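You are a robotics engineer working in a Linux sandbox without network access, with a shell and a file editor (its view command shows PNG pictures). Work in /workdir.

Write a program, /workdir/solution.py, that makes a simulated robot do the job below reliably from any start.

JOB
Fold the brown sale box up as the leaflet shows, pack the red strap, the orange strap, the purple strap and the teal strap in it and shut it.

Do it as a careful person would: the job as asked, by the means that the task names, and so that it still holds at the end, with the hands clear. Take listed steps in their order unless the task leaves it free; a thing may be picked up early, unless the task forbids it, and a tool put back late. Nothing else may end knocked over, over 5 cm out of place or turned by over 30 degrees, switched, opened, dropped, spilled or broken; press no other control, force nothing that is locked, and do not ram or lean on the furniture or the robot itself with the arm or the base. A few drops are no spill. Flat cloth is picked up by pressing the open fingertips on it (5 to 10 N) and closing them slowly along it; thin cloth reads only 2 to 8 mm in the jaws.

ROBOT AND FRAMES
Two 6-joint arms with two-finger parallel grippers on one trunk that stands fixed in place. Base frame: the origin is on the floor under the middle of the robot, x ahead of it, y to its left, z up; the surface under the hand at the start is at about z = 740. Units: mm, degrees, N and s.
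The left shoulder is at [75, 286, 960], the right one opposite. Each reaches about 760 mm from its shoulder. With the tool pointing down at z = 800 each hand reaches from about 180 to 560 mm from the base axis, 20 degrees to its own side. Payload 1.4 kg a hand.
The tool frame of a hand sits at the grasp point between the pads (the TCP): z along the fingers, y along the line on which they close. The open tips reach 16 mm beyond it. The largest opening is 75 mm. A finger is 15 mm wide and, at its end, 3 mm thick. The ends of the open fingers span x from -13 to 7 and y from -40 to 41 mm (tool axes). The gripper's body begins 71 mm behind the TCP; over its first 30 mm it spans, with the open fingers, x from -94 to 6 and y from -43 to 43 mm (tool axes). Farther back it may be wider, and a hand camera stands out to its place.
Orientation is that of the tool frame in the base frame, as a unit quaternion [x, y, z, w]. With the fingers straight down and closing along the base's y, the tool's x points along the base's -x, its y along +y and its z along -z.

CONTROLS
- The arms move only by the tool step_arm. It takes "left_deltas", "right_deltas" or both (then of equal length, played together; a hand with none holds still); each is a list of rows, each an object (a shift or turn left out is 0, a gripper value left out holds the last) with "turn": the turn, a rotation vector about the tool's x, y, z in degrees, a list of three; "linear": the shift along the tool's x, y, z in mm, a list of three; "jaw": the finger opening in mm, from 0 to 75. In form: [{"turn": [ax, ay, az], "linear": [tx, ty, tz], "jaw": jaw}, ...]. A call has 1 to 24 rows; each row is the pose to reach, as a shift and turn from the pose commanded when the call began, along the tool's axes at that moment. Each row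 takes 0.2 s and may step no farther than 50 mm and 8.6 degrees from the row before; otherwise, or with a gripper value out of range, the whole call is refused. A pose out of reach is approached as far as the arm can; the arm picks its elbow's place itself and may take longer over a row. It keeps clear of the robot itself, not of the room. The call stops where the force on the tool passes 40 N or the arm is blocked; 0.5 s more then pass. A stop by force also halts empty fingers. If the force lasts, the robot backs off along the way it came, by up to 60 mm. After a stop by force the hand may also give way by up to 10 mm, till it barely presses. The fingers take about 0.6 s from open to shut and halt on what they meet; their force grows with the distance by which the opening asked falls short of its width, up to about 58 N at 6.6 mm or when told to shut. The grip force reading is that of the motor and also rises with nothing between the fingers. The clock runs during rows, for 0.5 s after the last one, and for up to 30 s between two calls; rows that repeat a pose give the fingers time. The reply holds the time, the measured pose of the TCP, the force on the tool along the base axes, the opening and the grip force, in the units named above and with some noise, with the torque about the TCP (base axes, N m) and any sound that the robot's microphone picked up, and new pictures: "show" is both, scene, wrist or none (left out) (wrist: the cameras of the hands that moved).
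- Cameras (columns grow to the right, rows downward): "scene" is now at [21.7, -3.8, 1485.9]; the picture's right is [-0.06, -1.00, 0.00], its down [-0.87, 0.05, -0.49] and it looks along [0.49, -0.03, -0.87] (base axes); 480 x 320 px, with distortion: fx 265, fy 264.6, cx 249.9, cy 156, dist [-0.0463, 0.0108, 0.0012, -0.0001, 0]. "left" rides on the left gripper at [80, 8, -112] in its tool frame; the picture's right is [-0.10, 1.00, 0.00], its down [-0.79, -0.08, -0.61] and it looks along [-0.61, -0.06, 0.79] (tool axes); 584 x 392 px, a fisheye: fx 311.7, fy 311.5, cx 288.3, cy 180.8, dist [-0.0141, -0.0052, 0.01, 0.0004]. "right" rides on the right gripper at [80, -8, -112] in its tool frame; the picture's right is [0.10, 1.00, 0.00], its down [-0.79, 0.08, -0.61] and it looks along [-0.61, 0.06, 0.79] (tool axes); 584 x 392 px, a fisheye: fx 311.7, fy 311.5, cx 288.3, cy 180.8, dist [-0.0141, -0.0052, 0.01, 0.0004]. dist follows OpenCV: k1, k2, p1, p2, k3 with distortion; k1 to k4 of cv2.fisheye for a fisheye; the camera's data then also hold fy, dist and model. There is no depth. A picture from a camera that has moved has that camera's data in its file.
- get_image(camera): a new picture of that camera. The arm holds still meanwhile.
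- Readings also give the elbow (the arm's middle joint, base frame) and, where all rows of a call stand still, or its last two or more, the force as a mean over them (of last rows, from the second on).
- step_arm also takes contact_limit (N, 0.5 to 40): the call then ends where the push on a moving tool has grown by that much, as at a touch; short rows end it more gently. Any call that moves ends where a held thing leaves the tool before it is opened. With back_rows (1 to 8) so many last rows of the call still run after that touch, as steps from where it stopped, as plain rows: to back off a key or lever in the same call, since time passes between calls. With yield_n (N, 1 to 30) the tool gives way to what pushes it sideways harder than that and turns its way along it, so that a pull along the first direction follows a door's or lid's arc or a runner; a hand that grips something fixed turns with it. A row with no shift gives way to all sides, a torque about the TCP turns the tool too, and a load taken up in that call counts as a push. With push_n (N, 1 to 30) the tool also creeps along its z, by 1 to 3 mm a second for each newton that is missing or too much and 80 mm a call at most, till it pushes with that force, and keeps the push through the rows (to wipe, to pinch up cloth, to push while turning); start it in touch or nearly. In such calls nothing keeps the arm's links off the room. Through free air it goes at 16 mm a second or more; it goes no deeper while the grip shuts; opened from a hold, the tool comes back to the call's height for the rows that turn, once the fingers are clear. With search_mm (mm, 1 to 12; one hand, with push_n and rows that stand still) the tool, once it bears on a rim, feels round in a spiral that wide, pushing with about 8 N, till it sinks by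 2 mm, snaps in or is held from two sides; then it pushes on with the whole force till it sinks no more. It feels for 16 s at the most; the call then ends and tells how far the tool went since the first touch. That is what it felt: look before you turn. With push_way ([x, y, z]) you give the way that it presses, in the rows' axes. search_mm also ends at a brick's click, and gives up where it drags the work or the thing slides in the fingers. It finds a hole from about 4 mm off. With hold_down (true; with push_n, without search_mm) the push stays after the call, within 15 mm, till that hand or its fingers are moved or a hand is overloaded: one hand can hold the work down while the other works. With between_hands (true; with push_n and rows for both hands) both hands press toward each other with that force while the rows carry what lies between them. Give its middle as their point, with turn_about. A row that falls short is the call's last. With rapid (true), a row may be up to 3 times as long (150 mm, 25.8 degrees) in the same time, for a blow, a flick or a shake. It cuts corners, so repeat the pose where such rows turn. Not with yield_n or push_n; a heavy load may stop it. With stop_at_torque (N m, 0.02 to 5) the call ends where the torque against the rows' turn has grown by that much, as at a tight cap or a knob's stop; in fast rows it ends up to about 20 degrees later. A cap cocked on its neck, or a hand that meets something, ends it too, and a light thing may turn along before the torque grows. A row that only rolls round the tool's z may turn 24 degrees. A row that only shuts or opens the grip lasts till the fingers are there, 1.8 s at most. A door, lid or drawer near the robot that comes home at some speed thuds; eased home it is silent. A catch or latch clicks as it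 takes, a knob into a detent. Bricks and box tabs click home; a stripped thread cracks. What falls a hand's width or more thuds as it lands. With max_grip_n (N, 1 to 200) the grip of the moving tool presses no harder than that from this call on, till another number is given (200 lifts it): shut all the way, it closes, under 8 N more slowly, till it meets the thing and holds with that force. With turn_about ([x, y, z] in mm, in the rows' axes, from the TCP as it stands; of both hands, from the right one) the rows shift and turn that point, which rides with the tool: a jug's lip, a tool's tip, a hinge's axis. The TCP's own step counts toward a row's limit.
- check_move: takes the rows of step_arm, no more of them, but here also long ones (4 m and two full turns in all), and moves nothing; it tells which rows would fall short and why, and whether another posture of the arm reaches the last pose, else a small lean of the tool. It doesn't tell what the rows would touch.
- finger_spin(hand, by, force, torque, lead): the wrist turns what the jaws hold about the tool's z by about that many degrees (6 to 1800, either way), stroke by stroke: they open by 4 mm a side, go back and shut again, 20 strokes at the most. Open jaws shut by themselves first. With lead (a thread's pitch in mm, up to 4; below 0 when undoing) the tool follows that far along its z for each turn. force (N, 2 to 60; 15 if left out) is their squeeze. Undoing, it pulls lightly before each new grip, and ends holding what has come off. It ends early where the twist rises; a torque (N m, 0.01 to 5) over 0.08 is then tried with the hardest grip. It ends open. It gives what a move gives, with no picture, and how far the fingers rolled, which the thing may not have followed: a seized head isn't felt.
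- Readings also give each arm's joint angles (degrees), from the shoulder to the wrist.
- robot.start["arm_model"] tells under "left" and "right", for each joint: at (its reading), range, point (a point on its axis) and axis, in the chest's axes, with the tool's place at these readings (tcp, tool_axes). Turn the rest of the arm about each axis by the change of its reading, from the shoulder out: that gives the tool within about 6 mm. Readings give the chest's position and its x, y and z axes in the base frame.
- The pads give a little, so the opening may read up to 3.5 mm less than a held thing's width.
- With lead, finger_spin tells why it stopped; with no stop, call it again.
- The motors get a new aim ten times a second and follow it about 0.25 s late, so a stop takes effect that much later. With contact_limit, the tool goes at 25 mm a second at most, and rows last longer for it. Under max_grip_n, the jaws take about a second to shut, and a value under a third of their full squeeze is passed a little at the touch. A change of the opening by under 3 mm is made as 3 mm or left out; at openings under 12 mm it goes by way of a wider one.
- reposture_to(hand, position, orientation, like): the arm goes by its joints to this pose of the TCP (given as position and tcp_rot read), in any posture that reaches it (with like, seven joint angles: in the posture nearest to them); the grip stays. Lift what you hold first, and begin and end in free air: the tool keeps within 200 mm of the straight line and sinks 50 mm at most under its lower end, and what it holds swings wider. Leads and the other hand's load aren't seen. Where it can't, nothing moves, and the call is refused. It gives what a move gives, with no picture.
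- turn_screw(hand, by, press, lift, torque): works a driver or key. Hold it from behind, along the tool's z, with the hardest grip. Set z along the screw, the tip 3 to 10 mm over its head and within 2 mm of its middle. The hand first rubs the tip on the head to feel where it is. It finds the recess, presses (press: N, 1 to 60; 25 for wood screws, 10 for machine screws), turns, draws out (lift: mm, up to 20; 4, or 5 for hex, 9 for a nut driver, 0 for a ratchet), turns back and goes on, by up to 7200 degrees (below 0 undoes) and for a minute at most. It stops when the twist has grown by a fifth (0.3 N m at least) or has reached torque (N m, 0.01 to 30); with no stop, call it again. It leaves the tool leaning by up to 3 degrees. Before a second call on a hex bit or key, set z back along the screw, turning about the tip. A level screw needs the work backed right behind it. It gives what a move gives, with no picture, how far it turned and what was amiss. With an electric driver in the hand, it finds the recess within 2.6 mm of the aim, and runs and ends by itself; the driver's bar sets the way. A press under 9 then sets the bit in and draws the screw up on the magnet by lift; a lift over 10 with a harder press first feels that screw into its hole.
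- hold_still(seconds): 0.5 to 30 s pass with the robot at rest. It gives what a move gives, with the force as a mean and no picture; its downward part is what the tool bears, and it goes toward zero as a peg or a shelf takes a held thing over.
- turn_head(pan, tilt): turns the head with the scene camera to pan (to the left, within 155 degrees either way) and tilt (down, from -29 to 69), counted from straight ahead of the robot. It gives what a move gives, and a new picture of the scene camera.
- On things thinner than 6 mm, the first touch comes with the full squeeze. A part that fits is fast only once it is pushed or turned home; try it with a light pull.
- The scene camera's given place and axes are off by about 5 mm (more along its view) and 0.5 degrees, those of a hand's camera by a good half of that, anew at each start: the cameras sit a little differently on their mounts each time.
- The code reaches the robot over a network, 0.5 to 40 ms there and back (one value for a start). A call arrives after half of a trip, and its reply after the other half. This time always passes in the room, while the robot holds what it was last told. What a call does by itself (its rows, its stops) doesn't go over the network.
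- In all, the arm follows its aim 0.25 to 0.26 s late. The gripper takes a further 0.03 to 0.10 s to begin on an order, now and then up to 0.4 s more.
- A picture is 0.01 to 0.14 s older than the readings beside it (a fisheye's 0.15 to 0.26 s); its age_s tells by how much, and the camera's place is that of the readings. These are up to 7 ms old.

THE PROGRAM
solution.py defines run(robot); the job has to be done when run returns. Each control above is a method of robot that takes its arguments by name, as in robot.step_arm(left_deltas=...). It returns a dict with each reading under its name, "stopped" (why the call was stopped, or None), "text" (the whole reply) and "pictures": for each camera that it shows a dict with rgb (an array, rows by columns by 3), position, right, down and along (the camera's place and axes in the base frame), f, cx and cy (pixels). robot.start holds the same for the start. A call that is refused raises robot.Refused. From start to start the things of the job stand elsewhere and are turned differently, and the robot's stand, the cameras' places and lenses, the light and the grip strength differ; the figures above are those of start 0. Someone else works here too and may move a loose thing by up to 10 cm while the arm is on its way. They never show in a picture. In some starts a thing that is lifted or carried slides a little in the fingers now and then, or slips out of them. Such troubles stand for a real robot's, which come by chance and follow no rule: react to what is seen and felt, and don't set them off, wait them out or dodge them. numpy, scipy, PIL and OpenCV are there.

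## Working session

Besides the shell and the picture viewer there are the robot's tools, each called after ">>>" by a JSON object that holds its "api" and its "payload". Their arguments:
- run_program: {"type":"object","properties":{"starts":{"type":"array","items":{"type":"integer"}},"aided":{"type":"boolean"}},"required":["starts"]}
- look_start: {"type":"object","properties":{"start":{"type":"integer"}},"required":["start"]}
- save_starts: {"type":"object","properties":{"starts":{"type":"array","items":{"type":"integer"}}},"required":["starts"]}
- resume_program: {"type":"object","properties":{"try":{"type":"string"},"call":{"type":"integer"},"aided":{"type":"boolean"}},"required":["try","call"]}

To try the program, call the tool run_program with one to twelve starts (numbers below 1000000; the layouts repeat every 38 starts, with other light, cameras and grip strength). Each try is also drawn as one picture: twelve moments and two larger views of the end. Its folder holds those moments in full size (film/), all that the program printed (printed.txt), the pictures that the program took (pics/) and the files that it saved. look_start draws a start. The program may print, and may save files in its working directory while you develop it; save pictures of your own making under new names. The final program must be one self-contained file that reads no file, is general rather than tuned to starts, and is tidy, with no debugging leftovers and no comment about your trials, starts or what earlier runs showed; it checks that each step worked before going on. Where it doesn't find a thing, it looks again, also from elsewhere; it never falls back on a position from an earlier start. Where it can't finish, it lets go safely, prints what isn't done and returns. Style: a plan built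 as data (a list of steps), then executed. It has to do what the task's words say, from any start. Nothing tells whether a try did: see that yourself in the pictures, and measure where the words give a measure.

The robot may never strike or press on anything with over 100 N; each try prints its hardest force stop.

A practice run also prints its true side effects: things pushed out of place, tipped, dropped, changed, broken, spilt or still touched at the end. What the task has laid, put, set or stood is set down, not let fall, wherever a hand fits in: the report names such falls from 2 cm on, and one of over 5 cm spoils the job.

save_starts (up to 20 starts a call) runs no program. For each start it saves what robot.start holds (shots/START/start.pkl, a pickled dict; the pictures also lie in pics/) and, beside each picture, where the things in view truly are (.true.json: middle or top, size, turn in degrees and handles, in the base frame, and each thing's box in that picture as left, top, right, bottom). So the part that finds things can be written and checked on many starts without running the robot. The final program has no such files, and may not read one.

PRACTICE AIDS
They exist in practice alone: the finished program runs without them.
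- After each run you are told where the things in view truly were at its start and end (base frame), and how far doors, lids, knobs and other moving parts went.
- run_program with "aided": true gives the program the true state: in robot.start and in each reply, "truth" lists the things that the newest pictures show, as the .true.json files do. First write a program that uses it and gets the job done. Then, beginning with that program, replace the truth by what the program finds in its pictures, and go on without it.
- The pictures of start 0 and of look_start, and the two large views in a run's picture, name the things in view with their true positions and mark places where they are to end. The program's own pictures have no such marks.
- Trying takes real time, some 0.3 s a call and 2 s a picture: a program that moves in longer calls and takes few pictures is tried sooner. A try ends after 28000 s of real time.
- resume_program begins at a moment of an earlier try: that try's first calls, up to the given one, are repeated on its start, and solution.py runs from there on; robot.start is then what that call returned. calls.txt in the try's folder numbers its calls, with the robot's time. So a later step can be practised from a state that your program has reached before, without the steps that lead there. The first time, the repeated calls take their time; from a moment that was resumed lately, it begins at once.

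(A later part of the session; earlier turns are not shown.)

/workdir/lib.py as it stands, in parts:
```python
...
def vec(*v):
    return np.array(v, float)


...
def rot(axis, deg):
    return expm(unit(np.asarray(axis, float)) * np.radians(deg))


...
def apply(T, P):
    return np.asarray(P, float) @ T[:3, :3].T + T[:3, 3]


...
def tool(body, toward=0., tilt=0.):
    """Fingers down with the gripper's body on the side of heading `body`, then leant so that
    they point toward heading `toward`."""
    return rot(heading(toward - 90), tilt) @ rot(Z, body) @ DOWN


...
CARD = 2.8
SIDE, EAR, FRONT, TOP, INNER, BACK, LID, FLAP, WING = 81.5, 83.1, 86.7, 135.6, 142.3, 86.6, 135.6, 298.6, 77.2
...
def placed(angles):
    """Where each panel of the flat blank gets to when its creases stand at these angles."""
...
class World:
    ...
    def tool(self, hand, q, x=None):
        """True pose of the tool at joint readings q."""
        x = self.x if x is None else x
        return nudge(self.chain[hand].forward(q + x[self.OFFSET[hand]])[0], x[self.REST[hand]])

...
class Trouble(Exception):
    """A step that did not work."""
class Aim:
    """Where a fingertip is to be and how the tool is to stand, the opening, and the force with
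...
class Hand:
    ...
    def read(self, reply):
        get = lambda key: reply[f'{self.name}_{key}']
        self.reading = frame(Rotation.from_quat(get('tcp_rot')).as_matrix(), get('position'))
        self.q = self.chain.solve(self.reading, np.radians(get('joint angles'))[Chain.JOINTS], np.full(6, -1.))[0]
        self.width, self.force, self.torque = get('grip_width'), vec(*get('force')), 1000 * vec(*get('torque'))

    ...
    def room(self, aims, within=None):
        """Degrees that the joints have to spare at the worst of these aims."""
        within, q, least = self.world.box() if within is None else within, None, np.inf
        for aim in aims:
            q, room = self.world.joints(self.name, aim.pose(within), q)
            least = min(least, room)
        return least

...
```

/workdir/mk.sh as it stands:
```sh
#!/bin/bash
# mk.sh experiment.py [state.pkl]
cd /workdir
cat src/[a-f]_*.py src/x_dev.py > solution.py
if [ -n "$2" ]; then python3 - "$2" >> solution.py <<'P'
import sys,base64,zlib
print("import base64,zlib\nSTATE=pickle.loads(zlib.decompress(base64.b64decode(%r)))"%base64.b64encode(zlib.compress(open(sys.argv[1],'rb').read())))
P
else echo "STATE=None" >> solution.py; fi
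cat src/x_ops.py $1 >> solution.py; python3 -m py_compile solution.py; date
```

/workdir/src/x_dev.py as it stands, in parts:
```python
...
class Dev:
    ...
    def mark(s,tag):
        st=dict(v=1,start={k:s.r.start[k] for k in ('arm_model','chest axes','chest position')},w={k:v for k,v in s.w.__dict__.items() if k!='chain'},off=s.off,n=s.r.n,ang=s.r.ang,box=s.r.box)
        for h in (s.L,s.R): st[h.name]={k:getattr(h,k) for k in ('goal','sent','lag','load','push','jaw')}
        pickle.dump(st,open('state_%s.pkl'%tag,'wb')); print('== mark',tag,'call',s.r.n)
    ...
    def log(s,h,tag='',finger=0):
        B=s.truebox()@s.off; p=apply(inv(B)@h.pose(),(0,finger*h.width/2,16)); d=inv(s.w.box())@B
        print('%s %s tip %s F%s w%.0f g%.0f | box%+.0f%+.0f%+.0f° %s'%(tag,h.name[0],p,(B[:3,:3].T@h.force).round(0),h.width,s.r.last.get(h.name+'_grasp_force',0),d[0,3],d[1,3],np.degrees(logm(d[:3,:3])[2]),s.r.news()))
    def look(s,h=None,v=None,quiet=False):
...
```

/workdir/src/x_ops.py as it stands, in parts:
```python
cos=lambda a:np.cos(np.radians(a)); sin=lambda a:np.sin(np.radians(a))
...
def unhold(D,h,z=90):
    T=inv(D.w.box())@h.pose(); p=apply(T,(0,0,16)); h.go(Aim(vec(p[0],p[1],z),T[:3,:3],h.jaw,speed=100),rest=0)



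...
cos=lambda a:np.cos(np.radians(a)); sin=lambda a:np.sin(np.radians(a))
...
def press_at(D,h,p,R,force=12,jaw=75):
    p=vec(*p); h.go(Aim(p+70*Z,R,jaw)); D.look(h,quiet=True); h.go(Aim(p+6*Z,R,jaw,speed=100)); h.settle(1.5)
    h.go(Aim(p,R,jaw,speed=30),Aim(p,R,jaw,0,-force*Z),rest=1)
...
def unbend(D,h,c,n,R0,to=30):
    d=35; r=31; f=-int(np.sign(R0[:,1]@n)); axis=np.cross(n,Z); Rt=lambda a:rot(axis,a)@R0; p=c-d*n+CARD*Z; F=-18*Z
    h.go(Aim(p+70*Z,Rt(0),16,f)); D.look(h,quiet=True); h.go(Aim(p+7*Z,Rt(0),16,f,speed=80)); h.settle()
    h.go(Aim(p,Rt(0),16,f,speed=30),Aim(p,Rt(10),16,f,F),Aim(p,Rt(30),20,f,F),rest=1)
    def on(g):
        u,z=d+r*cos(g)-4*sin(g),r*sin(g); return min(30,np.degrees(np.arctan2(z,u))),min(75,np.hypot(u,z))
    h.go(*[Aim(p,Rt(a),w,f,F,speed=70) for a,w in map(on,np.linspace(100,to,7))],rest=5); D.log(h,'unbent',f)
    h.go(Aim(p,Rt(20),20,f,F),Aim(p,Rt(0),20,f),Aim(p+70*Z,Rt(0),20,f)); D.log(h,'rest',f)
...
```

>>> {"api": "resume_program", "payload": {"try": "064_start1", "call": 628, "aided": true}}

```text
start 1: the program ran to its end; ended at 1278 s after 72 calls; force stops 0; side effects: none; picture: runs/073_start1/film.png
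truly, at the start (base frame, mm): brown sale box middle [390.0, -96.0, 741.0], turned 1.0 degrees; red strap middle [642.0, 340.0, 750.0], turned 92.0 degrees; brown sale box inside top [390.0, -94.0, 743.0], turned 1.0 degrees; orange strap middle [520.0, 357.0, 750.0], turned -107.0 degrees; purple strap middle [430.0, -369.0, 750.0], turned 40.0 degrees; teal strap middle [517.0, -411.0, 750.0], turned 61.0 degrees; brown sale box left lid wing middle [289.0, 122.0, 741.0], turned to 0.0 degrees (shut 90.0, open 0.0); brown sale box lid middle [385.0, 121.0, 741.0], turned to 0.0 degrees (shut 90.0, open 0.0); brown sale box left back ear middle [282.0, 12.0, 741.0], turned to 0.0 degrees (shut 90.0, open 0.0); brown sale box back wall middle [387.0, 15.0, 741.0], turned to -0.0 degrees (shut 90.0, open 0.0); brown sale box left front ear middle [287.0, -211.0, 741.0], turned to -0.0 degrees (shut 90.0, open 0.0); brown sale box front wall middle [393.0, -207.0, 741.0], turned to -0.0 degrees (shut 90.0, open 0.0); brown sale box wall top middle [394.0, -235.0, 741.0], turned to -0.0 degrees (shut 90.0, open 0.0); brown sale box inner wall middle [395.0, -263.0, 741.0], turned to 0.0 degrees (shut 90.0, open 0.0); brown sale box lid flap middle [382.0, 222.0, 741.0], turned to 0.0 degrees (shut 90.0, open 0.0); brown sale box left side middle [284.0, -99.0, 741.0], turned to -0.0 degrees (shut 90.0, open 0.0)
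truly, at the end (base frame, mm): brown sale box middle [391.0, -94.0, 741.0], turned 4.0 degrees; red strap middle [642.0, 340.0, 750.0], turned 92.0 degrees; brown sale box inside top [391.0, -92.0, 743.0], turned 4.0 degrees; purple strap middle [430.0, -369.0, 750.0], turned 40.0 degrees; brown sale box wall top middle [397.0, -177.0, 791.0], turned to 87.8 degrees (shut 90.0, open 0.0); brown sale box front wall middle [397.0, -180.0, 766.0], turned to 89.4 degrees (shut 90.0, open 0.0); brown sale box inner wall middle [397.0, -173.0, 767.0], turned to 91.3 degrees (shut 90.0, open 0.0); brown sale box lid flap middle [387.0, -35.0, 931.0], turned to 94.2 degrees (shut 90.0, open 0.0); brown sale box lid middle [384.0, 4.0, 858.0], turned to 54.1 degrees (shut 90.0, open 0.0); brown sale box right lid wing middle [463.0, -9.0, 857.0], turned to 88.3 degrees (shut 90.0, open 0.0); brown sale box left lid wing middle [308.0, -21.0, 857.0], turned to 89.2 degrees (shut 90.0, open 0.0); brown sale box right side middle [472.0, -88.0, 766.0], turned to 90.0 degrees (shut 90.0, open 0.0); brown sale box left side middle [310.0, -100.0, 766.0], turned to 89.8 degrees (shut 90.0, open 0.0); brown sale box right back ear middle [439.0, -6.0, 766.0], turned to 87.3 degrees (shut 90.0, open 0.0); brown sale box left back ear middle [331.0, -14.0, 766.0], turned to 87.9 degrees (shut 90.0, open 0.0); brown sale box back wall middle [384.0, 8.0, 760.0], turned to 50.0 degrees (shut 90.0, open 0.0)
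truly, parts that move: brown sale box left lid wing turns from 90 (shut) to 0 (open) degrees: 0 at the start, 0 to 90.6 on the way, 89.2 at the end; brown sale box lid turns from 90 (shut) to 0 (open) degrees: 0 at the start, -1.2 to 91.9 on the way, 54.1 at the end; brown sale box left back ear turns from 90 (shut) to 0 (open) degrees: 0 at the start, 0 to 90.1 on the way, 87.9 at the end; brown sale box back wall turns from 90 (shut) to 0 (open) degrees: -0 at the start, -0 to 90.5 on the way, 50 at the end; brown sale box left front ear turns from 90 (shut) to 0 (open) degrees: -0 at the start, -0 to 89.6 on the way, 89.6 at the end; brown sale box front wall turns from 90 (shut) to 0 (open) degrees: -0 at the start, -0 to 90 on the way, 89.4 at the end; brown sale box wall top turns from 90 (shut) to 0 (open) degrees: -0 at the start, -0 to 87.8 on the way, 87.8 at the end; brown sale box inner wall turns from 90 (shut) to 0 (open) degrees: 0 at the start, 0 to 91.4 on the way, 91.3 at the end
poked-3 l tip [  2.9 280.5  79.1] F[ 1.  0. -2.] w0 g46 | box+0+0+0° W- 89 BE- 87 FE- 90 F 89 T 88 I 91 FL 88 S- 90 FE+ 90 S+ 90 W+ 95 BE+ 86
poked-2 l tip [ 61.  223.6  78.4] F[-1.  1. -1.] w0 g46 | box+0+0-0° W+ 88
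== mark unbent call 666
grasp l tip [-74.6 234.5  12.3] F[-1.  2.  3.] w3 g9 | box+0+0+1° W- 90
a35 l tip [-76.6 200.1  91.1] F[-5.  5. -3.] w3 g0 | box+0+0-0° L 5 B 31
a68 l tip [-76.7 136.3 137. ] F[-3.  6. -5.] w3 g0 | box+0+0-0° L 4 B 62 BE+ 88
off l tip [-77.7 211.1 142.3] F[-1. -1. -1.] w40 g0 | box+0+0-0° L -1 B 18
== mark lifted call 677
hold r tip [ -1.9 -81.5  56. ] F[-1. -1. 14.] w75 g0 | box+0+0+0° 
G92 l tip [  6.7  87.8 186.5] F[-4.  3. -1.] w0 g34 | box+0+0+0° L 10 B 84 BE+ 89
G120 l tip [  6.9  24.8 169.6] F[-2.  4.  0.] w0 g35 | box+0+0+0° L 28 B 90
G142 l tip [  6.8 -17.  136.2] F[-3.  5.  0.] w0 g35 | box+0+0+0° L 52
G152 l tip [  6.7 -29.6 118.8] F[-4.  5. -0.] w0 g34 | box+0+0+0° L 61 FL 90
G160 l tip [  7.1 -38.  102.3] F[-3.  6.  0.] w0 g34 | box+0+0+0° L 69 FL 100
G166 l tip [  7.  -39.6  99.4] F[-3.  8.  4.] w0 g34 | box+0+0+0° L 71 FL 101
G172 l tip [  6.2 -47.2  71.2] F[ 1. -0.  4.] w0 g34 | box+1-0+0° L 87 B 87 FL 103
== mark tucked call 692
G180 l tip [  6.6 -52.   54.4] F[0. 0. 2.] w0 g35 | box+1-0+0° L 91 B 90 FL 94
F10 l tip [  6.2 -50.2  49.7] F[-4.  6. 11.] w0 g35 | box+1-0+0° 
F24 l tip [  3.4 -45.2  44. ] F[ 1.  1. 26.] w0 g35 | box+1-0+0° 
off l tip [  6.3 -59.   58.7] F[ 2. -2.  0.] w0 g35 | box-0-2+0° L 90 BE- 90
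  look None 0.96 box [399.  -93.6] 3.2 err [-8.1  0.1] 0.8 L 54 BE- 88 B 50
off l tip [  9.9 -49.  165. ] F[ 0. -1.  0.] w0 g0 | box+0+0+0°
```

```bash
cd /workdir && cat >> src/x_ops.py <<'E'
def raise_lid(D,h,s=-1,top=68,t1=10):
    out=40.8*cos(D.r.ang['wing-'])
    def A(a,up,jaw,speed=100,dx=0):
        T=placed(dict(back=a,lid=0))['lid']; R=tool(-90,90,np.interp(a,(0,top),(-15,t1)))
        return Aim(apply(T,(s*(WING-.5+dx),240,24))+R[:,2]*(12-up),R,jaw,speed=speed)
    h.go(A(0,60,75,200,out/2)); D.look(h,quiet=True); h.go(A(0,0,out+30,100,out/2)); h.go(A(0,0,0,30),rest=7,max_grip_n=12); D.log(h,'grasp')
    a0=0
    for a in (35,top): h.go(*[A(x,0,0) for x in np.linspace(a0,a,4)[1:]],rest=2); D.look(quiet=True); D.log(h,'a%d'%a); a0=a
    h.go(*[A(x,0,0) for x in np.linspace(top,28,4)[1:]],A(28,0,out+30,50,out/2),rest=3); h.go(A(28,70,out+30,100,out/2)); D.log(h,'off')
def shut(D,L,R):
    unhold(D,R,120); press_at(D,R,(15,-82.5,53),tool(90,90,48),20); D.log(R,'hold'); h=L
    def A(G,x,psi=30,push=0,speed=100,w=50,out=0):
        T=placed(dict(back=min(G,90),lid=max(G-90,0)))['lid']; t=np.interp(G,(45,120,170),(50,45,25))
        Rr=rot(-X,t)@rot(-Y,psi)@tool(-90); f=int(np.sign(Rr[0,1]))
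        return Aim(apply(T,(x,LID+135,-out)),Rr,w,f,push*X,speed=speed)
    def lg(t): D.log(h,t,-int(np.sign(A(90,0).R[0,1])))
    h.go(Aim((-60,350,200),A(20,0).R,50),Aim((-60,345,60),A(20,0).R,50),rest=0)
    h.go(*[A(G,-66) for G in (20,35,50,65,80,92,105,115)]); lg('115'); D.look()
    for x,p in ((-50,2),(-38,4),(-33,4)): h.go(A(115,x,push=p,speed=50)); lg('x%d'%x)
    D.look(); D.mark('winged')
    for G in (125,135,145,155):
        h.go(A(G-5,-33,push=4),A(G,-33,push=4)); lg('G%d'%G)
        if np.linalg.norm(h.force)>13: D.look(); raise Trouble('jam')
    h.go(A(155,-45),A(155,-40,10),A(155,-20,10,w=20)); lg('free'); D.look()
    for G in (162,168,173): h.go(A(G,-20,10,w=20)); lg('G%d'%G)
    D.mark('tucked')
    R.go(Aim((15,-88,58),tool(90,90,48),75,speed=50),Aim((15,-130,75),tool(90,90,48),75))
    h.go(A(177,-10,5,w=20),A(181,-10,5,w=20)); a=A(181,-10,5,w=20); a.push=-8*Z; h.go(a); lg('pressed')
    h.go(A(181,-10,5,w=20,out=8,speed=30)); lg('off'); h.go(A(181,-10,5,w=20,out=120)); D.look(); lg('off')
    for i in range(2): D.r.hold_still(seconds=15); D.look(); print(D.r.ang['lid'],D.r.ang['back'])
E
sed -i 's/np.linspace(100,to,7)/np.linspace(100,to,9)/' src/x_ops.py
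cat > e.py <<'E'
def go(D,L,R):
    unbend(D,L,vec(-WING,225,0),-X,tool(-90),8); D.mark('unbent')
    press_at(D,R,(0,-30,CARD),tool(90,90,25),18,60)
    raise_lid(D,L); D.mark('lifted')
    shut(D,L,R)
E
./mk.sh e.py runs/064_start1/state_wings.pkl
```

```text
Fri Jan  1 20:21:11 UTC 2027
```

>>> {"api": "resume_program", "payload": {"try": "064_start1", "call": 628, "aided": true}}

```text
start 1: the program ran to its end; ended at 1297 s after 59 calls; force stops 0; side effects: none; picture: runs/074_start1/film.png
truly, at the start (base frame, mm): brown sale box middle [390.0, -96.0, 741.0], turned 1.0 degrees; red strap middle [642.0, 340.0, 750.0], turned 92.0 degrees; brown sale box inside top [390.0, -94.0, 743.0], turned 1.0 degrees; orange strap middle [520.0, 357.0, 750.0], turned -107.0 degrees; purple strap middle [430.0, -369.0, 750.0], turned 40.0 degrees; teal strap middle [517.0, -411.0, 750.0], turned 61.0 degrees; brown sale box left lid wing middle [289.0, 122.0, 741.0], turned to 0.0 degrees (shut 90.0, open 0.0); brown sale box lid middle [385.0, 121.0, 741.0], turned to 0.0 degrees (shut 90.0, open 0.0); brown sale box left back ear middle [282.0, 12.0, 741.0], turned to 0.0 degrees (shut 90.0, open 0.0); brown sale box back wall middle [387.0, 15.0, 741.0], turned to -0.0 degrees (shut 90.0, open 0.0); brown sale box left front ear middle [287.0, -211.0, 741.0], turned to -0.0 degrees (shut 90.0, open 0.0); brown sale box front wall middle [393.0, -207.0, 741.0], turned to -0.0 degrees (shut 90.0, open 0.0); brown sale box wall top middle [394.0, -235.0, 741.0], turned to -0.0 degrees (shut 90.0, open 0.0); brown sale box inner wall middle [395.0, -263.0, 741.0], turned to 0.0 degrees (shut 90.0, open 0.0); brown sale box lid flap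 middle [382.0, 222.0, 741.0], turned to 0.0 degrees (shut 90.0, open 0.0); brown sale box left side middle [284.0, -99.0, 741.0], turned to -0.0 degrees (shut 90.0, open 0.0)
truly, at the end (base frame, mm): brown sale box middle [392.0, -92.0, 742.0], turned 3.0 degrees; red strap middle [642.0, 340.0, 750.0], turned 92.0 degrees; brown sale box inside top [392.0, -90.0, 743.0], turned 3.0 degrees; orange strap middle [520.0, 357.0, 750.0], turned -107.0 degrees; purple strap middle [430.0, -369.0, 750.0], turned 40.0 degrees; teal strap middle [517.0, -411.0, 750.0], turned 61.0 degrees; brown sale box wall top middle [396.0, -175.0, 791.0], turned to 88.9 degrees (shut 90.0, open 0.0); brown sale box front wall middle [396.0, -178.0, 766.0], turned to 89.4 degrees (shut 90.0, open 0.0); brown sale box inner wall middle [396.0, -171.0, 766.0], turned to 90.3 degrees (shut 90.0, open 0.0); brown sale box right side middle [473.0, -87.0, 766.0], turned to 90.0 degrees (shut 90.0, open 0.0); brown sale box left side middle [310.0, -96.0, 766.0], turned to 89.8 degrees (shut 90.0, open 0.0); brown sale box left back ear middle [333.0, -10.0, 766.0], turned to 87.0 degrees (shut 90.0, open 0.0); brown sale box right back ear middle [441.0, -4.0, 766.0], turned to 86.4 degrees (shut 90.0, open 0.0); brown sale box back wall middle [386.0, 20.0, 742.0], turned to 0.2 degrees (shut 90.0, open 0.0); brown sale box lid middle [380.0, 125.0, 742.0], turned to -0.2 degrees (shut 90.0, open 0.0); brown sale box left lid wing middle [292.0, 124.0, 757.0], turned to 55.1 degrees (shut 90.0, open 0.0)
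truly, parts that move: brown sale box left lid wing turns from 90 (shut) to 0 (open) degrees: 0 at the start, 0 to 88.8 on the way, 55.1 at the end; brown sale box lid turns from 90 (shut) to 0 (open) degrees: 0 at the start, -0.8 to 0 on the way, -0.2 at the end; brown sale box left back ear turns from 90 (shut) to 0 (open) degrees: 0 at the start, 0 to 87 on the way, 87 at the end; brown sale box back wall turns from 90 (shut) to 0 (open) degrees: -0 at the start, -1.9 to 0.2 on the way, 0.2 at the end; brown sale box left front ear turns from 90 (shut) to 0 (open) degrees: -0 at the start, -0 to -0 on the way, -0 at the end; brown sale box front wall turns from 90 (shut) to 0 (open) degrees: -0 at the start, -0 to 90.5 on the way, 89.4 at the end; brown sale box wall top turns from 90 (shut) to 0 (open) degrees: -0 at the start, -0 to 88.9 on the way, 88.9 at the end; brown sale box inner wall turns from 90 (shut) to 0 (open) degrees: 0 at the start, 0 to 91.4 on the way, 90.3 at the end
unbent l tip [-44.7 222.    2.8] F[ 1. -0. 16.] w66 g0 | box+0+0+0° W- 9 BE- 87 FE- 90 F 89 T 88 I 91 FL 94 S- 90 FE+ 90 S+ 90 W+ 95 BE+ 86
rest l tip [-42.1 222.6  72.2] F[ 1.  1. -2.] w20 g0 | box+0+0+0° W- 37
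== mark unbent call 636
grasp l tip [-87.2 232.4  12.7] F[-2.  0.  2.] w31 g0 | box+1-0+0° W- 50
a35 l tip [-77.1 197.5  94.5] F[-2.  3. -0.] w0 g0 | box+0+0-0° W- 55
a68 l tip [-76.2 129.  139.5] F[-1.  4.  0.] w0 g0 | box+0+0+0° 
off l tip [-90.5 211.1 151.9] F[-0. -1. -2.] w63 g0 | box+0+0+0° 
== mark lifted call 652
hold r tip [ 13.6 -80.8  54. ] F[ 1.  0. 22.] w75 g0 | box+0+0+0° 
   !! left hand OOR: row 5 (row 5: joint 3 at its end (1 is at the shoulder); short by 18.0 mm and 1.0 degrees)
115 l tip [-105.9  256.3   50.2] F[-0.  0.  0.] w51 g0 | box+0+0+0° F 90
  look None 0.96 box [399.3 -91.3] 2.9 err [-7.3 -0.4] 0.1 
x-50 l tip [-82.7   9.8 161.9] F[-0.  3.  0.] w51 g0 | box+0+0-0° 
x-38 l tip [-61.7  11.6 167.7] F[-2.  2.  1.] w51 g0 | box+0+0-0° 
x-33 l tip [-58.4  12.6 165.8] F[-2.  2.  0.] w51 g0 | box+0+0-0° 
  look None 0.53 box [399.4 -91.2] 2.9 err [-7.5 -0.5] 0.1 
== mark winged call 668
G125 l tip [-55.4  -7.9 157.2] F[-2.  4.  0.] w51 g0 | box-0+0-0° 
G135 l tip [-55.8 -25.4 139.4] F[-1.  3. -0.] w51 g0 | box-0+0-0° 
G145 l tip [-55.1 -40.2 121.6] F[-1. -0.  0.] w51 g0 | box-0+0-0° 
G155 l tip [-55.3 -50.9  98.4] F[-0.  5.  0.] w51 g0 | box-0+0-0° 
free l tip [-41.8 -43.7 107.8] F[-4.  8. -0.] w21 g0 | box-0+0-0° 
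  look None 0.57 box [399.6 -90.4] 3.1 err [-7.7 -1.2] -0.1 
G162 l tip [-36.7 -48.8  96.3] F[-2.  6.  1.] w21 g0 | box+0+0+0° T 89 I 90
G168 l tip [-33.5 -51.8  96.3] F[-3.  9.  5.] w21 g0 | box+0+0+0° B -2 F 89 tilt3
G173 l tip [-30.9 -55.9  95.1] F[-3.  7.  6.] w21 g0 | box-0-1+0°  tilt10
== mark tucked call 677
pressed l tip [-49.  -27.2  11.3] F[0. 0. 1.] w21 g0 | box+0+0+0° B 0
off l tip [-28.9 -57.   57.1] F[-0.  0. -2.] w21 g0 | box+0+0+0° 
  look None 0.69 box [399.  -90.7] 2.8 err [-7. -1.] 0.2 
off l tip [-29.8 -57.9 171. ] F[-2.  4. -1.] w21 g0 | box-0+0+0° 
  look None 0.69 box [398.8 -90.8] 2.7 err [-6.8 -0.9] 0.3 
-0.2 0.2
  look None 0.68 box [398.9 -90.8] 2.7 err [-6.9 -0.9] 0.3 
-0.2 0.2
```

```bash
cd /workdir && python3 - <<'E'
s=open('src/x_ops.py').read()
s=s.replace("h.go(A(0,0,0,30),rest=7,max_grip_n=12); D.log(h,'grasp')\n","h.go(A(0,0,0,30),rest=7,max_grip_n=15)\n    for i in range(4):\n        D.log(h,'grasp')\n        if h.width<7: break\n        h.go(A(0,0,0),rest=5)\n")
s=s.replace("""    h.go(Aim((-60,350,200),A(20,0).R,50),Aim((-60,345,60),A(20,0).R,50),rest=0)
    h.go(*[A(G,-66) for G in (20,35,50,65,80,92,105,115)]); lg('115'); D.look()
""","""    P=[Aim((-60,330,200),A(20,0,0).R,50),Aim((-70,325,40),A(20,0,0).R,50)]+[A(G,-66,np.interp(G,(70,105),(0,30))) for G in (12,20,35,50,65,80,92,105,115)]
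    print([int(h.room([a])) for a in P]); h.go(*P); lg('115'); D.look()
""")
open('src/x_ops.py','w').write(s)
E
cat > e.py <<'E'
def go(D,L,R):
    press_at(D,R,(0,-30,CARD),tool(90,90,25),18,60)
    raise_lid(D,L); D.mark('lifted')
    if D.r.ang['back']<8: return
    shut(D,L,R)
E
./mk.sh e.py runs/074_start1/state_unbent.pkl
```

```text
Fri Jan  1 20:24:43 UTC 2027
```

>>> {"api": "resume_program", "payload": {"try": "074_start1", "call": 636, "aided": true}}

```text
start 1: the program ran to its end; ended at 1262 s after 44 calls; force stops 0; side effects: none; picture: runs/075_start1/film.png
truly, at the start (base frame, mm): brown sale box middle [390.0, -96.0, 741.0], turned 1.0 degrees; red strap middle [642.0, 340.0, 750.0], turned 92.0 degrees; brown sale box inside top [390.0, -94.0, 743.0], turned 1.0 degrees; orange strap middle [520.0, 357.0, 750.0], turned -107.0 degrees; purple strap middle [430.0, -369.0, 750.0], turned 40.0 degrees; teal strap middle [517.0, -411.0, 750.0], turned 61.0 degrees; brown sale box left lid wing middle [289.0, 122.0, 741.0], turned to 0.0 degrees (shut 90.0, open 0.0); brown sale box lid middle [385.0, 121.0, 741.0], turned to 0.0 degrees (shut 90.0, open 0.0); brown sale box left back ear middle [282.0, 12.0, 741.0], turned to 0.0 degrees (shut 90.0, open 0.0); brown sale box back wall middle [387.0, 15.0, 741.0], turned to -0.0 degrees (shut 90.0, open 0.0); brown sale box left front ear middle [287.0, -211.0, 741.0], turned to -0.0 degrees (shut 90.0, open 0.0); brown sale box front wall middle [393.0, -207.0, 741.0], turned to -0.0 degrees (shut 90.0, open 0.0); brown sale box wall top middle [394.0, -235.0, 741.0], turned to -0.0 degrees (shut 90.0, open 0.0); brown sale box inner wall middle [395.0, -263.0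, 741.0], turned to 0.0 degrees (shut 90.0, open 0.0); brown sale box lid flap middle [382.0, 222.0, 741.0], turned to 0.0 degrees (shut 90.0, open 0.0); brown sale box left side middle [284.0, -99.0, 741.0], turned to -0.0 degrees (shut 90.0, open 0.0)
truly, at the end (base frame, mm): brown sale box middle [441.0, -135.0, 742.0], turned 6.0 degrees; red strap middle [642.0, 340.0, 750.0], turned 92.0 degrees; orange strap middle [520.0, 357.0, 750.0], turned -107.0 degrees; purple strap middle [430.0, -369.0, 750.0], turned 40.0 degrees; teal strap middle [517.0, -411.0, 750.0], turned 61.0 degrees; brown sale box left lid wing middle [363.0, -142.0, 771.0], turned to 87.9 degrees (shut 90.0, open 0.0); brown sale box wall top middle [450.0, -218.0, 790.0], turned to 94.9 degrees (shut 90.0, open 0.0); brown sale box left side middle [360.0, -144.0, 766.0], turned to 89.8 degrees (shut 90.0, open 0.0); brown sale box front wall middle [450.0, -221.0, 766.0], turned to 89.4 degrees (shut 90.0, open 0.0); brown sale box lid flap middle [449.0, -210.0, 770.0], turned to 94.2 degrees (shut 90.0, open 0.0); brown sale box inner wall middle [449.0, -214.0, 766.0], turned to 84.2 degrees (shut 90.0, open 0.0); brown sale box lid middle [440.0, -130.0, 790.0], turned to 89.7 degrees (shut 90.0, open 0.0); brown sale box left back ear middle [378.0, -58.0, 766.0], turned to 89.9 degrees (shut 90.0, open 0.0); brown sale box back wall middle [432.0, -49.0, 766.0], turned to 90.4 degrees (shut 90.0, open 0.0); brown sale box right lid wing middle [516.0, -125.0, 771.0], turned to 94.4 degrees (shut 90.0, open 0.0); brown sale box right side middle [522.0, -126.0, 766.0], turned to 90.0 degrees (shut 90.0, open 0.0)
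truly, parts that move: brown sale box left lid wing turns from 90 (shut) to 0 (open) degrees: 0 at the start, 0 to 96 on the way, 87.9 at the end; brown sale box lid turns from 90 (shut) to 0 (open) degrees: 0 at the start, -1.3 to 89.7 on the way, 89.7 at the end; brown sale box left back ear turns from 90 (shut) to 0 (open) degrees: 0 at the start, 0 to 90 on the way, 89.9 at the end; brown sale box back wall turns from 90 (shut) to 0 (open) degrees: -0 at the start, -0 to 90.5 on the way, 90.4 at the end; brown sale box left front ear turns from 90 (shut) to 0 (open) degrees: -0 at the start, -0 to -0 on the way, -0 at the end; brown sale box front wall turns from 90 (shut) to 0 (open) degrees: -0 at the start, -0 to 90.4 on the way, 89.4 at the end; brown sale box wall top turns from 90 (shut) to 0 (open) degrees: -0 at the start, -0 to 95.2 on the way, 94.9 at the end; brown sale box inner wall turns from 90 (shut) to 0 (open) degrees: 0 at the start, 0 to 91.4 on the way, 84.2 at the end
grasp l tip [-88.4 233.8  12.1] F[-5.  2.  3.] w27 g1 | box+1-0+0° W- 49 BE- 87 FE- 90 F 89 T 88 I 91 FL 94 S- 90 FE+ 90 S+ 90 W+ 95 BE+ 86
grasp l tip [-75.9 233.   16.7] F[ 0. -0.  3.] w2 g46 | box+1-1+0° W- 90
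a35 l tip [-76.4 202.2  88.6] F[-2.  4. -3.] w2 g0 | box+0+0-0° L 1 B 30
a68 l tip [-76.3 139.6 135.7] F[-4. 10. -4.] w2 g0 | box+0+0+0° B 60 BE+ 88
off l tip [-91.  210.6 151.2] F[-0. -0. -2.] w62 g0 | box+0+0+0° W- 55 L -1 B 17
== mark lifted call 653
hold r tip [ 13.1 -80.2  55. ] F[-0.  0. 23.] w75 g0 | box+0-0+0° F 90
[15, 21, 27, 28, 32, 37, 44, 44, 45, 47, 51]
115 l tip [-107.5   37.   156.4] F[-1.  4.  0.] w50 g0 | box+1-19+2° L 16 BE- 90 B 90 F 90 T 95 I 85 BE+ 87
  look None 0.57 box [ 398.9 -109.6] 5.2 err [-6.  -0.8] -0.2 
x-50 l tip [-85.2  14.  158. ] F[-2.  4. -0.] w50 g0 | box+0-0+0° W- 61 L 24
x-38 l tip [-74.6  13.3 158.9] F[-4.  4. -1.] w50 g1 | box+0-0+0° W- 83
x-33 l tip [-73.7  11.  158.2] F[-6.  4. -0.] w50 g1 | box+0-0+0° W- 84 L 25
  look None 0.82 box [ 400.1 -110.9] 5.5 err [-7.   0.6] -0.5 
== mark winged call 667
G125 l tip [-72.1  -4.9 144.4] F[-5.  5. -1.] w50 g1 | box-0-0+0° W- 92 L 35
G135 l tip [-71.8 -19.2 127.2] F[-4.  5. -0.] w50 g1 | box-0-1+0° L 45
G145 l tip [-71.2 -31.4 109.2] F[-4.  5.  0.] w50 g1 | box-0-1+0° W- 95 L 54 FL 104
G155 l tip [-70.9 -41.   89.4] F[-5.  6.  2.] w50 g1 | box-0-1+0° W- 96 L 64 FL 116
free l tip [-72.7 -33.7 109.5] F[-4.  2.  5.] w36 g3 | box+1-1+0° W- 88 L 65
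  look None 0.48 box [ 400.1 -110.9] 5.5 err [-6.1 -0.5] -0.5 
G162 l tip [-71.7 -30.7 108.5] F[-5.  7.  9.] w22 g6 | box+5-4-2° L 67
G168 l tip [-71.2 -30.2 108.4] F[-8. 13. 12.] w20 g5 | box+5-4-3° L 70 FL 113 tilt1
G173 l tip [-71.9 -31.3 108. ] F[-9. 15. 15.] w20 g6 | box+6-4-3°  tilt2
== mark tucked call 676
pressed l tip [-75.2 -30.4  55.9] F[ 1. -3. 13.] w19 g0 | box+45-27+1° L 90 FL 94
off l tip [-70.2 -34.3  65.6] F[-2.  4. -0.] w19 g0 | box+45-27+1° 
TROUBLE the left hand does not reach that far
```

```bash
cd /workdir && ls && wc -l src/*.py && cat mk.sh && cat src/a_math.py src/b_kin.py src/c_model.py
```

```text
__pycache__
cam.py
e.py
ex.py
geo.py
kin.py
last.sh
lay.py
lib.py
lib0.py
lib1.py
mk.sh
mont.py
off.py
ov.py
pics
reach.py
rect.py
runs
shots
show.py
solution.py
src
start0
stiff.py
t1.py
t2.py
t3.py
t4.py
t5.py
t6.py
t7.py
t8.py
t9.py
tk.py
v
   69 src/a_math.py
   41 src/b_kin.py
   82 src/c_model.py
   86 src/d_view.py
  151 src/e_world.py
  135 src/f_hand.py
   49 src/x_cal.py
   79 src/x_dev.py
   49 src/x_fin.py
  238 src/x_ops.py
  979 total
#!/bin/bash
# mk.sh experiment.py [state.pkl]
cd /workdir
cat src/[a-f]_*.py src/x_dev.py > solution.py
if [ -n "$2" ]; then python3 - "$2" >> solution.py <<'P'
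import sys,base64,zlib
print("import base64,zlib\nSTATE=pickle.loads(zlib.decompress(base64.b64decode(%r)))"%base64.b64encode(zlib.compress(open(sys.argv[1],'rb').read())))
P
else echo "STATE=None" >> solution.py; fi
cat src/x_ops.py $1 >> solution.py; python3 -m py_compile solution.py; date
import re

import numpy as np
import cv2
from scipy.ndimage import map_coordinates
from scipy.spatial.transform import Rotation

X, Y, Z = np.eye(3)
DOWN = np.diag([-1., 1., -1.])
HANDS = ('left', 'right')


def vec(*v):
    return np.array(v, float)


def unit(v):
    return v / np.linalg.norm(v, axis=-1, keepdims=True)


def expm(v):
    return Rotation.from_rotvec(v).as_matrix()


def logm(R):
    return Rotation.from_matrix(R).as_rotvec()


def rot(axis, deg):
    return expm(unit(np.asarray(axis, float)) * np.radians(deg))


def heading(deg):
    return rot(Z, deg) @ X


def wrap(deg):
    return (deg + 180) % 360 - 180


def frame(R=np.eye(3), p=(0, 0, 0)):
    T = np.eye(4)
    T[:3, :3], T[:3, 3] = R, p
    return T


def inv(T):
    return frame(T[:3, :3].T, -T[:3, :3].T @ T[:3, 3])


def apply(T, P):
    return np.asarray(P, float) @ T[:3, :3].T + T[:3, 3]


def nudge(T, d):
    """T shifted by d[:3] (mm) and turned in place by d[3:] (rad), in the axes it is given in."""
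    return frame(expm(d[3:]) @ T[:3, :3], T[:3, 3] + d[:3])


def gap(T, U):
    """The d for which nudge(U, d) is T."""
    return np.r_[T[:3, 3] - U[:3, 3], logm(T[:3, :3] @ U[:3, :3].T)]


def tool(body, toward=0., tilt=0.):
    """Fingers down with the gripper's body on the side of heading `body`, then leant so that
    they point toward heading `toward`."""
    return rot(heading(toward - 90), tilt) @ rot(Z, body) @ DOWN


class Chain:
    """Kinematics of one arm; angles in radians."""
    JOINTS = [0, 1, 3, 4, 5, 6]
    STRAIGHT = np.radians(14)

    def __init__(self, start, hand):
        model = start['arm_model'][hand]
        chest = frame(np.array(start['chest axes'], float).T, start['chest position'])
        pick = lambda key: np.array(model[key], float)[self.JOINTS]
        self.at, self.limits = np.radians(pick('at')), np.radians(pick('range'))
        self.limits[2, 0] = self.STRAIGHT
        self.points, self.axes = apply(chest, pick('point')), unit(pick('axis') @ chest[:3, :3].T)
        self.home = chest @ frame(expm(logm(np.array(model['tool_axes'], float).T)), model['tcp'])

    def forward(self, q):
        """Tool pose, its Jacobian, and a point on each joint's axis."""
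        R, t, points, axes = np.eye(3), np.zeros(3), [], []
        for turn, point, axis in zip(expm(self.axes * (q - self.at)[:, None]), self.points, self.axes):
            points.append(R @ point + t)
            axes.append(R @ axis)
            t = t + R @ (point - turn @ point)
            R = R @ turn
        T, points, axes = frame(R, t) @ self.home, np.array(points), np.array(axes)
        return T, np.r_[np.cross(axes, T[:3, 3] - points).T, axes.T], points

    def solve(self, T, q=None, offset=np.zeros(6)):
        """Joint angles for T, and the degrees left to the nearest limit (below 0: out of reach)."""
        q = np.radians([0, 20, 80, 50, 90, 0.]) if q is None else q.copy()
        weight = vec(1, 1, 1, 200, 200, 200)
        for _ in range(30):
            now, J, _ = self.forward(q)
            e, J = gap(T, now) * weight, J * weight[:, None]
            if np.linalg.norm(e) < .05:
                break
            step = np.linalg.solve(J.T @ J + 25 * np.eye(6), J.T @ e)
            q += step * min(1, .45 / np.abs(step).max())
            q[2] = max(q[2], self.STRAIGHT + offset[2])
        room = np.degrees(np.minimum(q - offset - self.limits[:, 0], self.limits[:, 1] - q + offset).min())
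        return q, room - np.linalg.norm(e)


# The blank, flat, in the box frame: origin on the table under the middle of the base, the lid
# toward +y.  A panel is (parent, point on its crease, way from the crease to the panel, outline).
CARD = 2.8
SIDE, EAR, FRONT, TOP, INNER, BACK, LID, FLAP, WING = 81.5, 83.1, 86.7, 135.6, 142.3, 86.6, 135.6, 298.6, 77.2
SIDE_EDGE, INNER_EDGE, FLAP_EDGE, WING_EDGE = 131., 188.5, 339., 118.


def both_sides(half):
    return half + [(-x, y) for x, y in half[::-1]]


PANELS = {
    'base': (None, None, None, both_sides([(SIDE, -FRONT), (SIDE, BACK)])),
    'front': ('base', (0, -FRONT), -Y, both_sides([(82.5, -TOP), (82.5, -FRONT)])),
    'top': ('front', (0, -TOP), -Y, both_sides([(79, -INNER), (79, -TOP)])),
    'inner': ('top', (0, -INNER), -Y, both_sides([(76.5, -INNER_EDGE), (79, -INNER)])),
    'back': ('base', (0, BACK), Y, both_sides([(82.5, BACK), (82.5, LID)])),
    'lid': ('back', (0, LID), Y, both_sides([(WING, LID), (WING, FLAP)])),
    'flap': ('lid', (0, FLAP), Y, both_sides([(73, FLAP), (61, FLAP_EDGE)]))}
for mark, s in (('+', 1), ('-', -1)):
    for name, parent, crease, way, outline in (
            ('side', 'base', (SIDE, 0), s * X,
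             [(SIDE, -EAR), (SIDE_EDGE, -EAR), (SIDE_EDGE, EAR), (SIDE, EAR)]),
            ('front ear', 'side' + mark, (0, -EAR), -Y,
             [(84.5, -EAR), (84.5, -141.3), (119.5, -141.3), (129.3, -123), (129.3, -EAR)]),
            ('back ear', 'side' + mark, (0, EAR), Y,
             [(84.5, EAR), (84.5, 139.5), (119.2, 139.5), (129.2, 120), (129.2, EAR)]),
            ('wing', 'lid', (WING, 0), s * X,
             [(WING, 140), (88.5, 146), (98, 155), (109.8, 171.5), (WING_EDGE, 187), (WING_EDGE, 276), (WING, 289.8)])):
        PANELS[name + mark] = (parent, (s * crease[0], crease[1]), way, [(s * x, y) for x, y in outline])
NAMES = list(PANELS)


def placed(angles):
    """Where each panel of the flat blank gets to when its creases stand at these angles."""
    out = {}
    for name, (parent, crease, way, _) in PANELS.items():
        out[name] = np.eye(4)
        if parent:
            pivot, R = vec(*crease, CARD / 2), rot(np.cross(way, Z), angles.get(name, 0.))
            out[name] = out[parent] @ frame(R, pivot - R @ pivot)
    return out


def family(name):
    return [name] + [n for child in NAMES if PANELS[child][0] == name for n in family(child)]


def outline_marks(spacing=5.):
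    """Points along all panel edges (flat blank), their outward normals, panel and edge numbers."""
    points, normals, owners, edges, walls = [], [], [], [], []
    for k, name in enumerate(NAMES):
        corners = np.array([(*c, CARD / 2) for c in PANELS[name][3]])
        walls.append([])
        for i, (a, b) in enumerate(zip(corners, np.roll(corners, -1, 0))):
            out = unit(np.cross(b - a, Z))
            out *= np.sign(out @ (a - corners.mean(0)))
            walls[k].append((*out[:2], out @ a))
            count = int(np.linalg.norm(b - a) / spacing)
            for t in (np.arange(count) + .5) / max(count, 1):
                points.append(a + (b - a) * t), normals.append(out), owners.append(k), edges.append(i)
    return np.array(points), np.array(normals), np.array(owners), np.array(edges), [np.array(w) for w in walls]


MARKS, MARK_OUT, MARK_PANEL, MARK_EDGE, WALLS = outline_marks()


def first_hit(panels, eye, targets):
    """For rays from the eye through the targets: number of the nearest panel (-1: none) and how
    far along it is met (1: at the target)."""
    which, depth = np.full(len(targets), -1), np.full(len(targets), np.inf)
    for k, name in enumerate(NAMES):
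        back = inv(panels[name])
        e, d = apply(back, eye), (targets - eye) @ back[:3, :3].T
        for level in (0, CARD / 2, CARD):
            t = (level - e[2]) / np.where(np.abs(d[:, 2]) < 1e-9, 1e-9, d[:, 2])
            xy = e[:2] + t[:, None] * d[:, :2]
            hit = (t > 0) & (t < depth) & (xy @ WALLS[k][:, :2].T <= WALLS[k][:, 2]).all(1)
            which[hit], depth[hit] = k, t[hit]
    return which, depth
```

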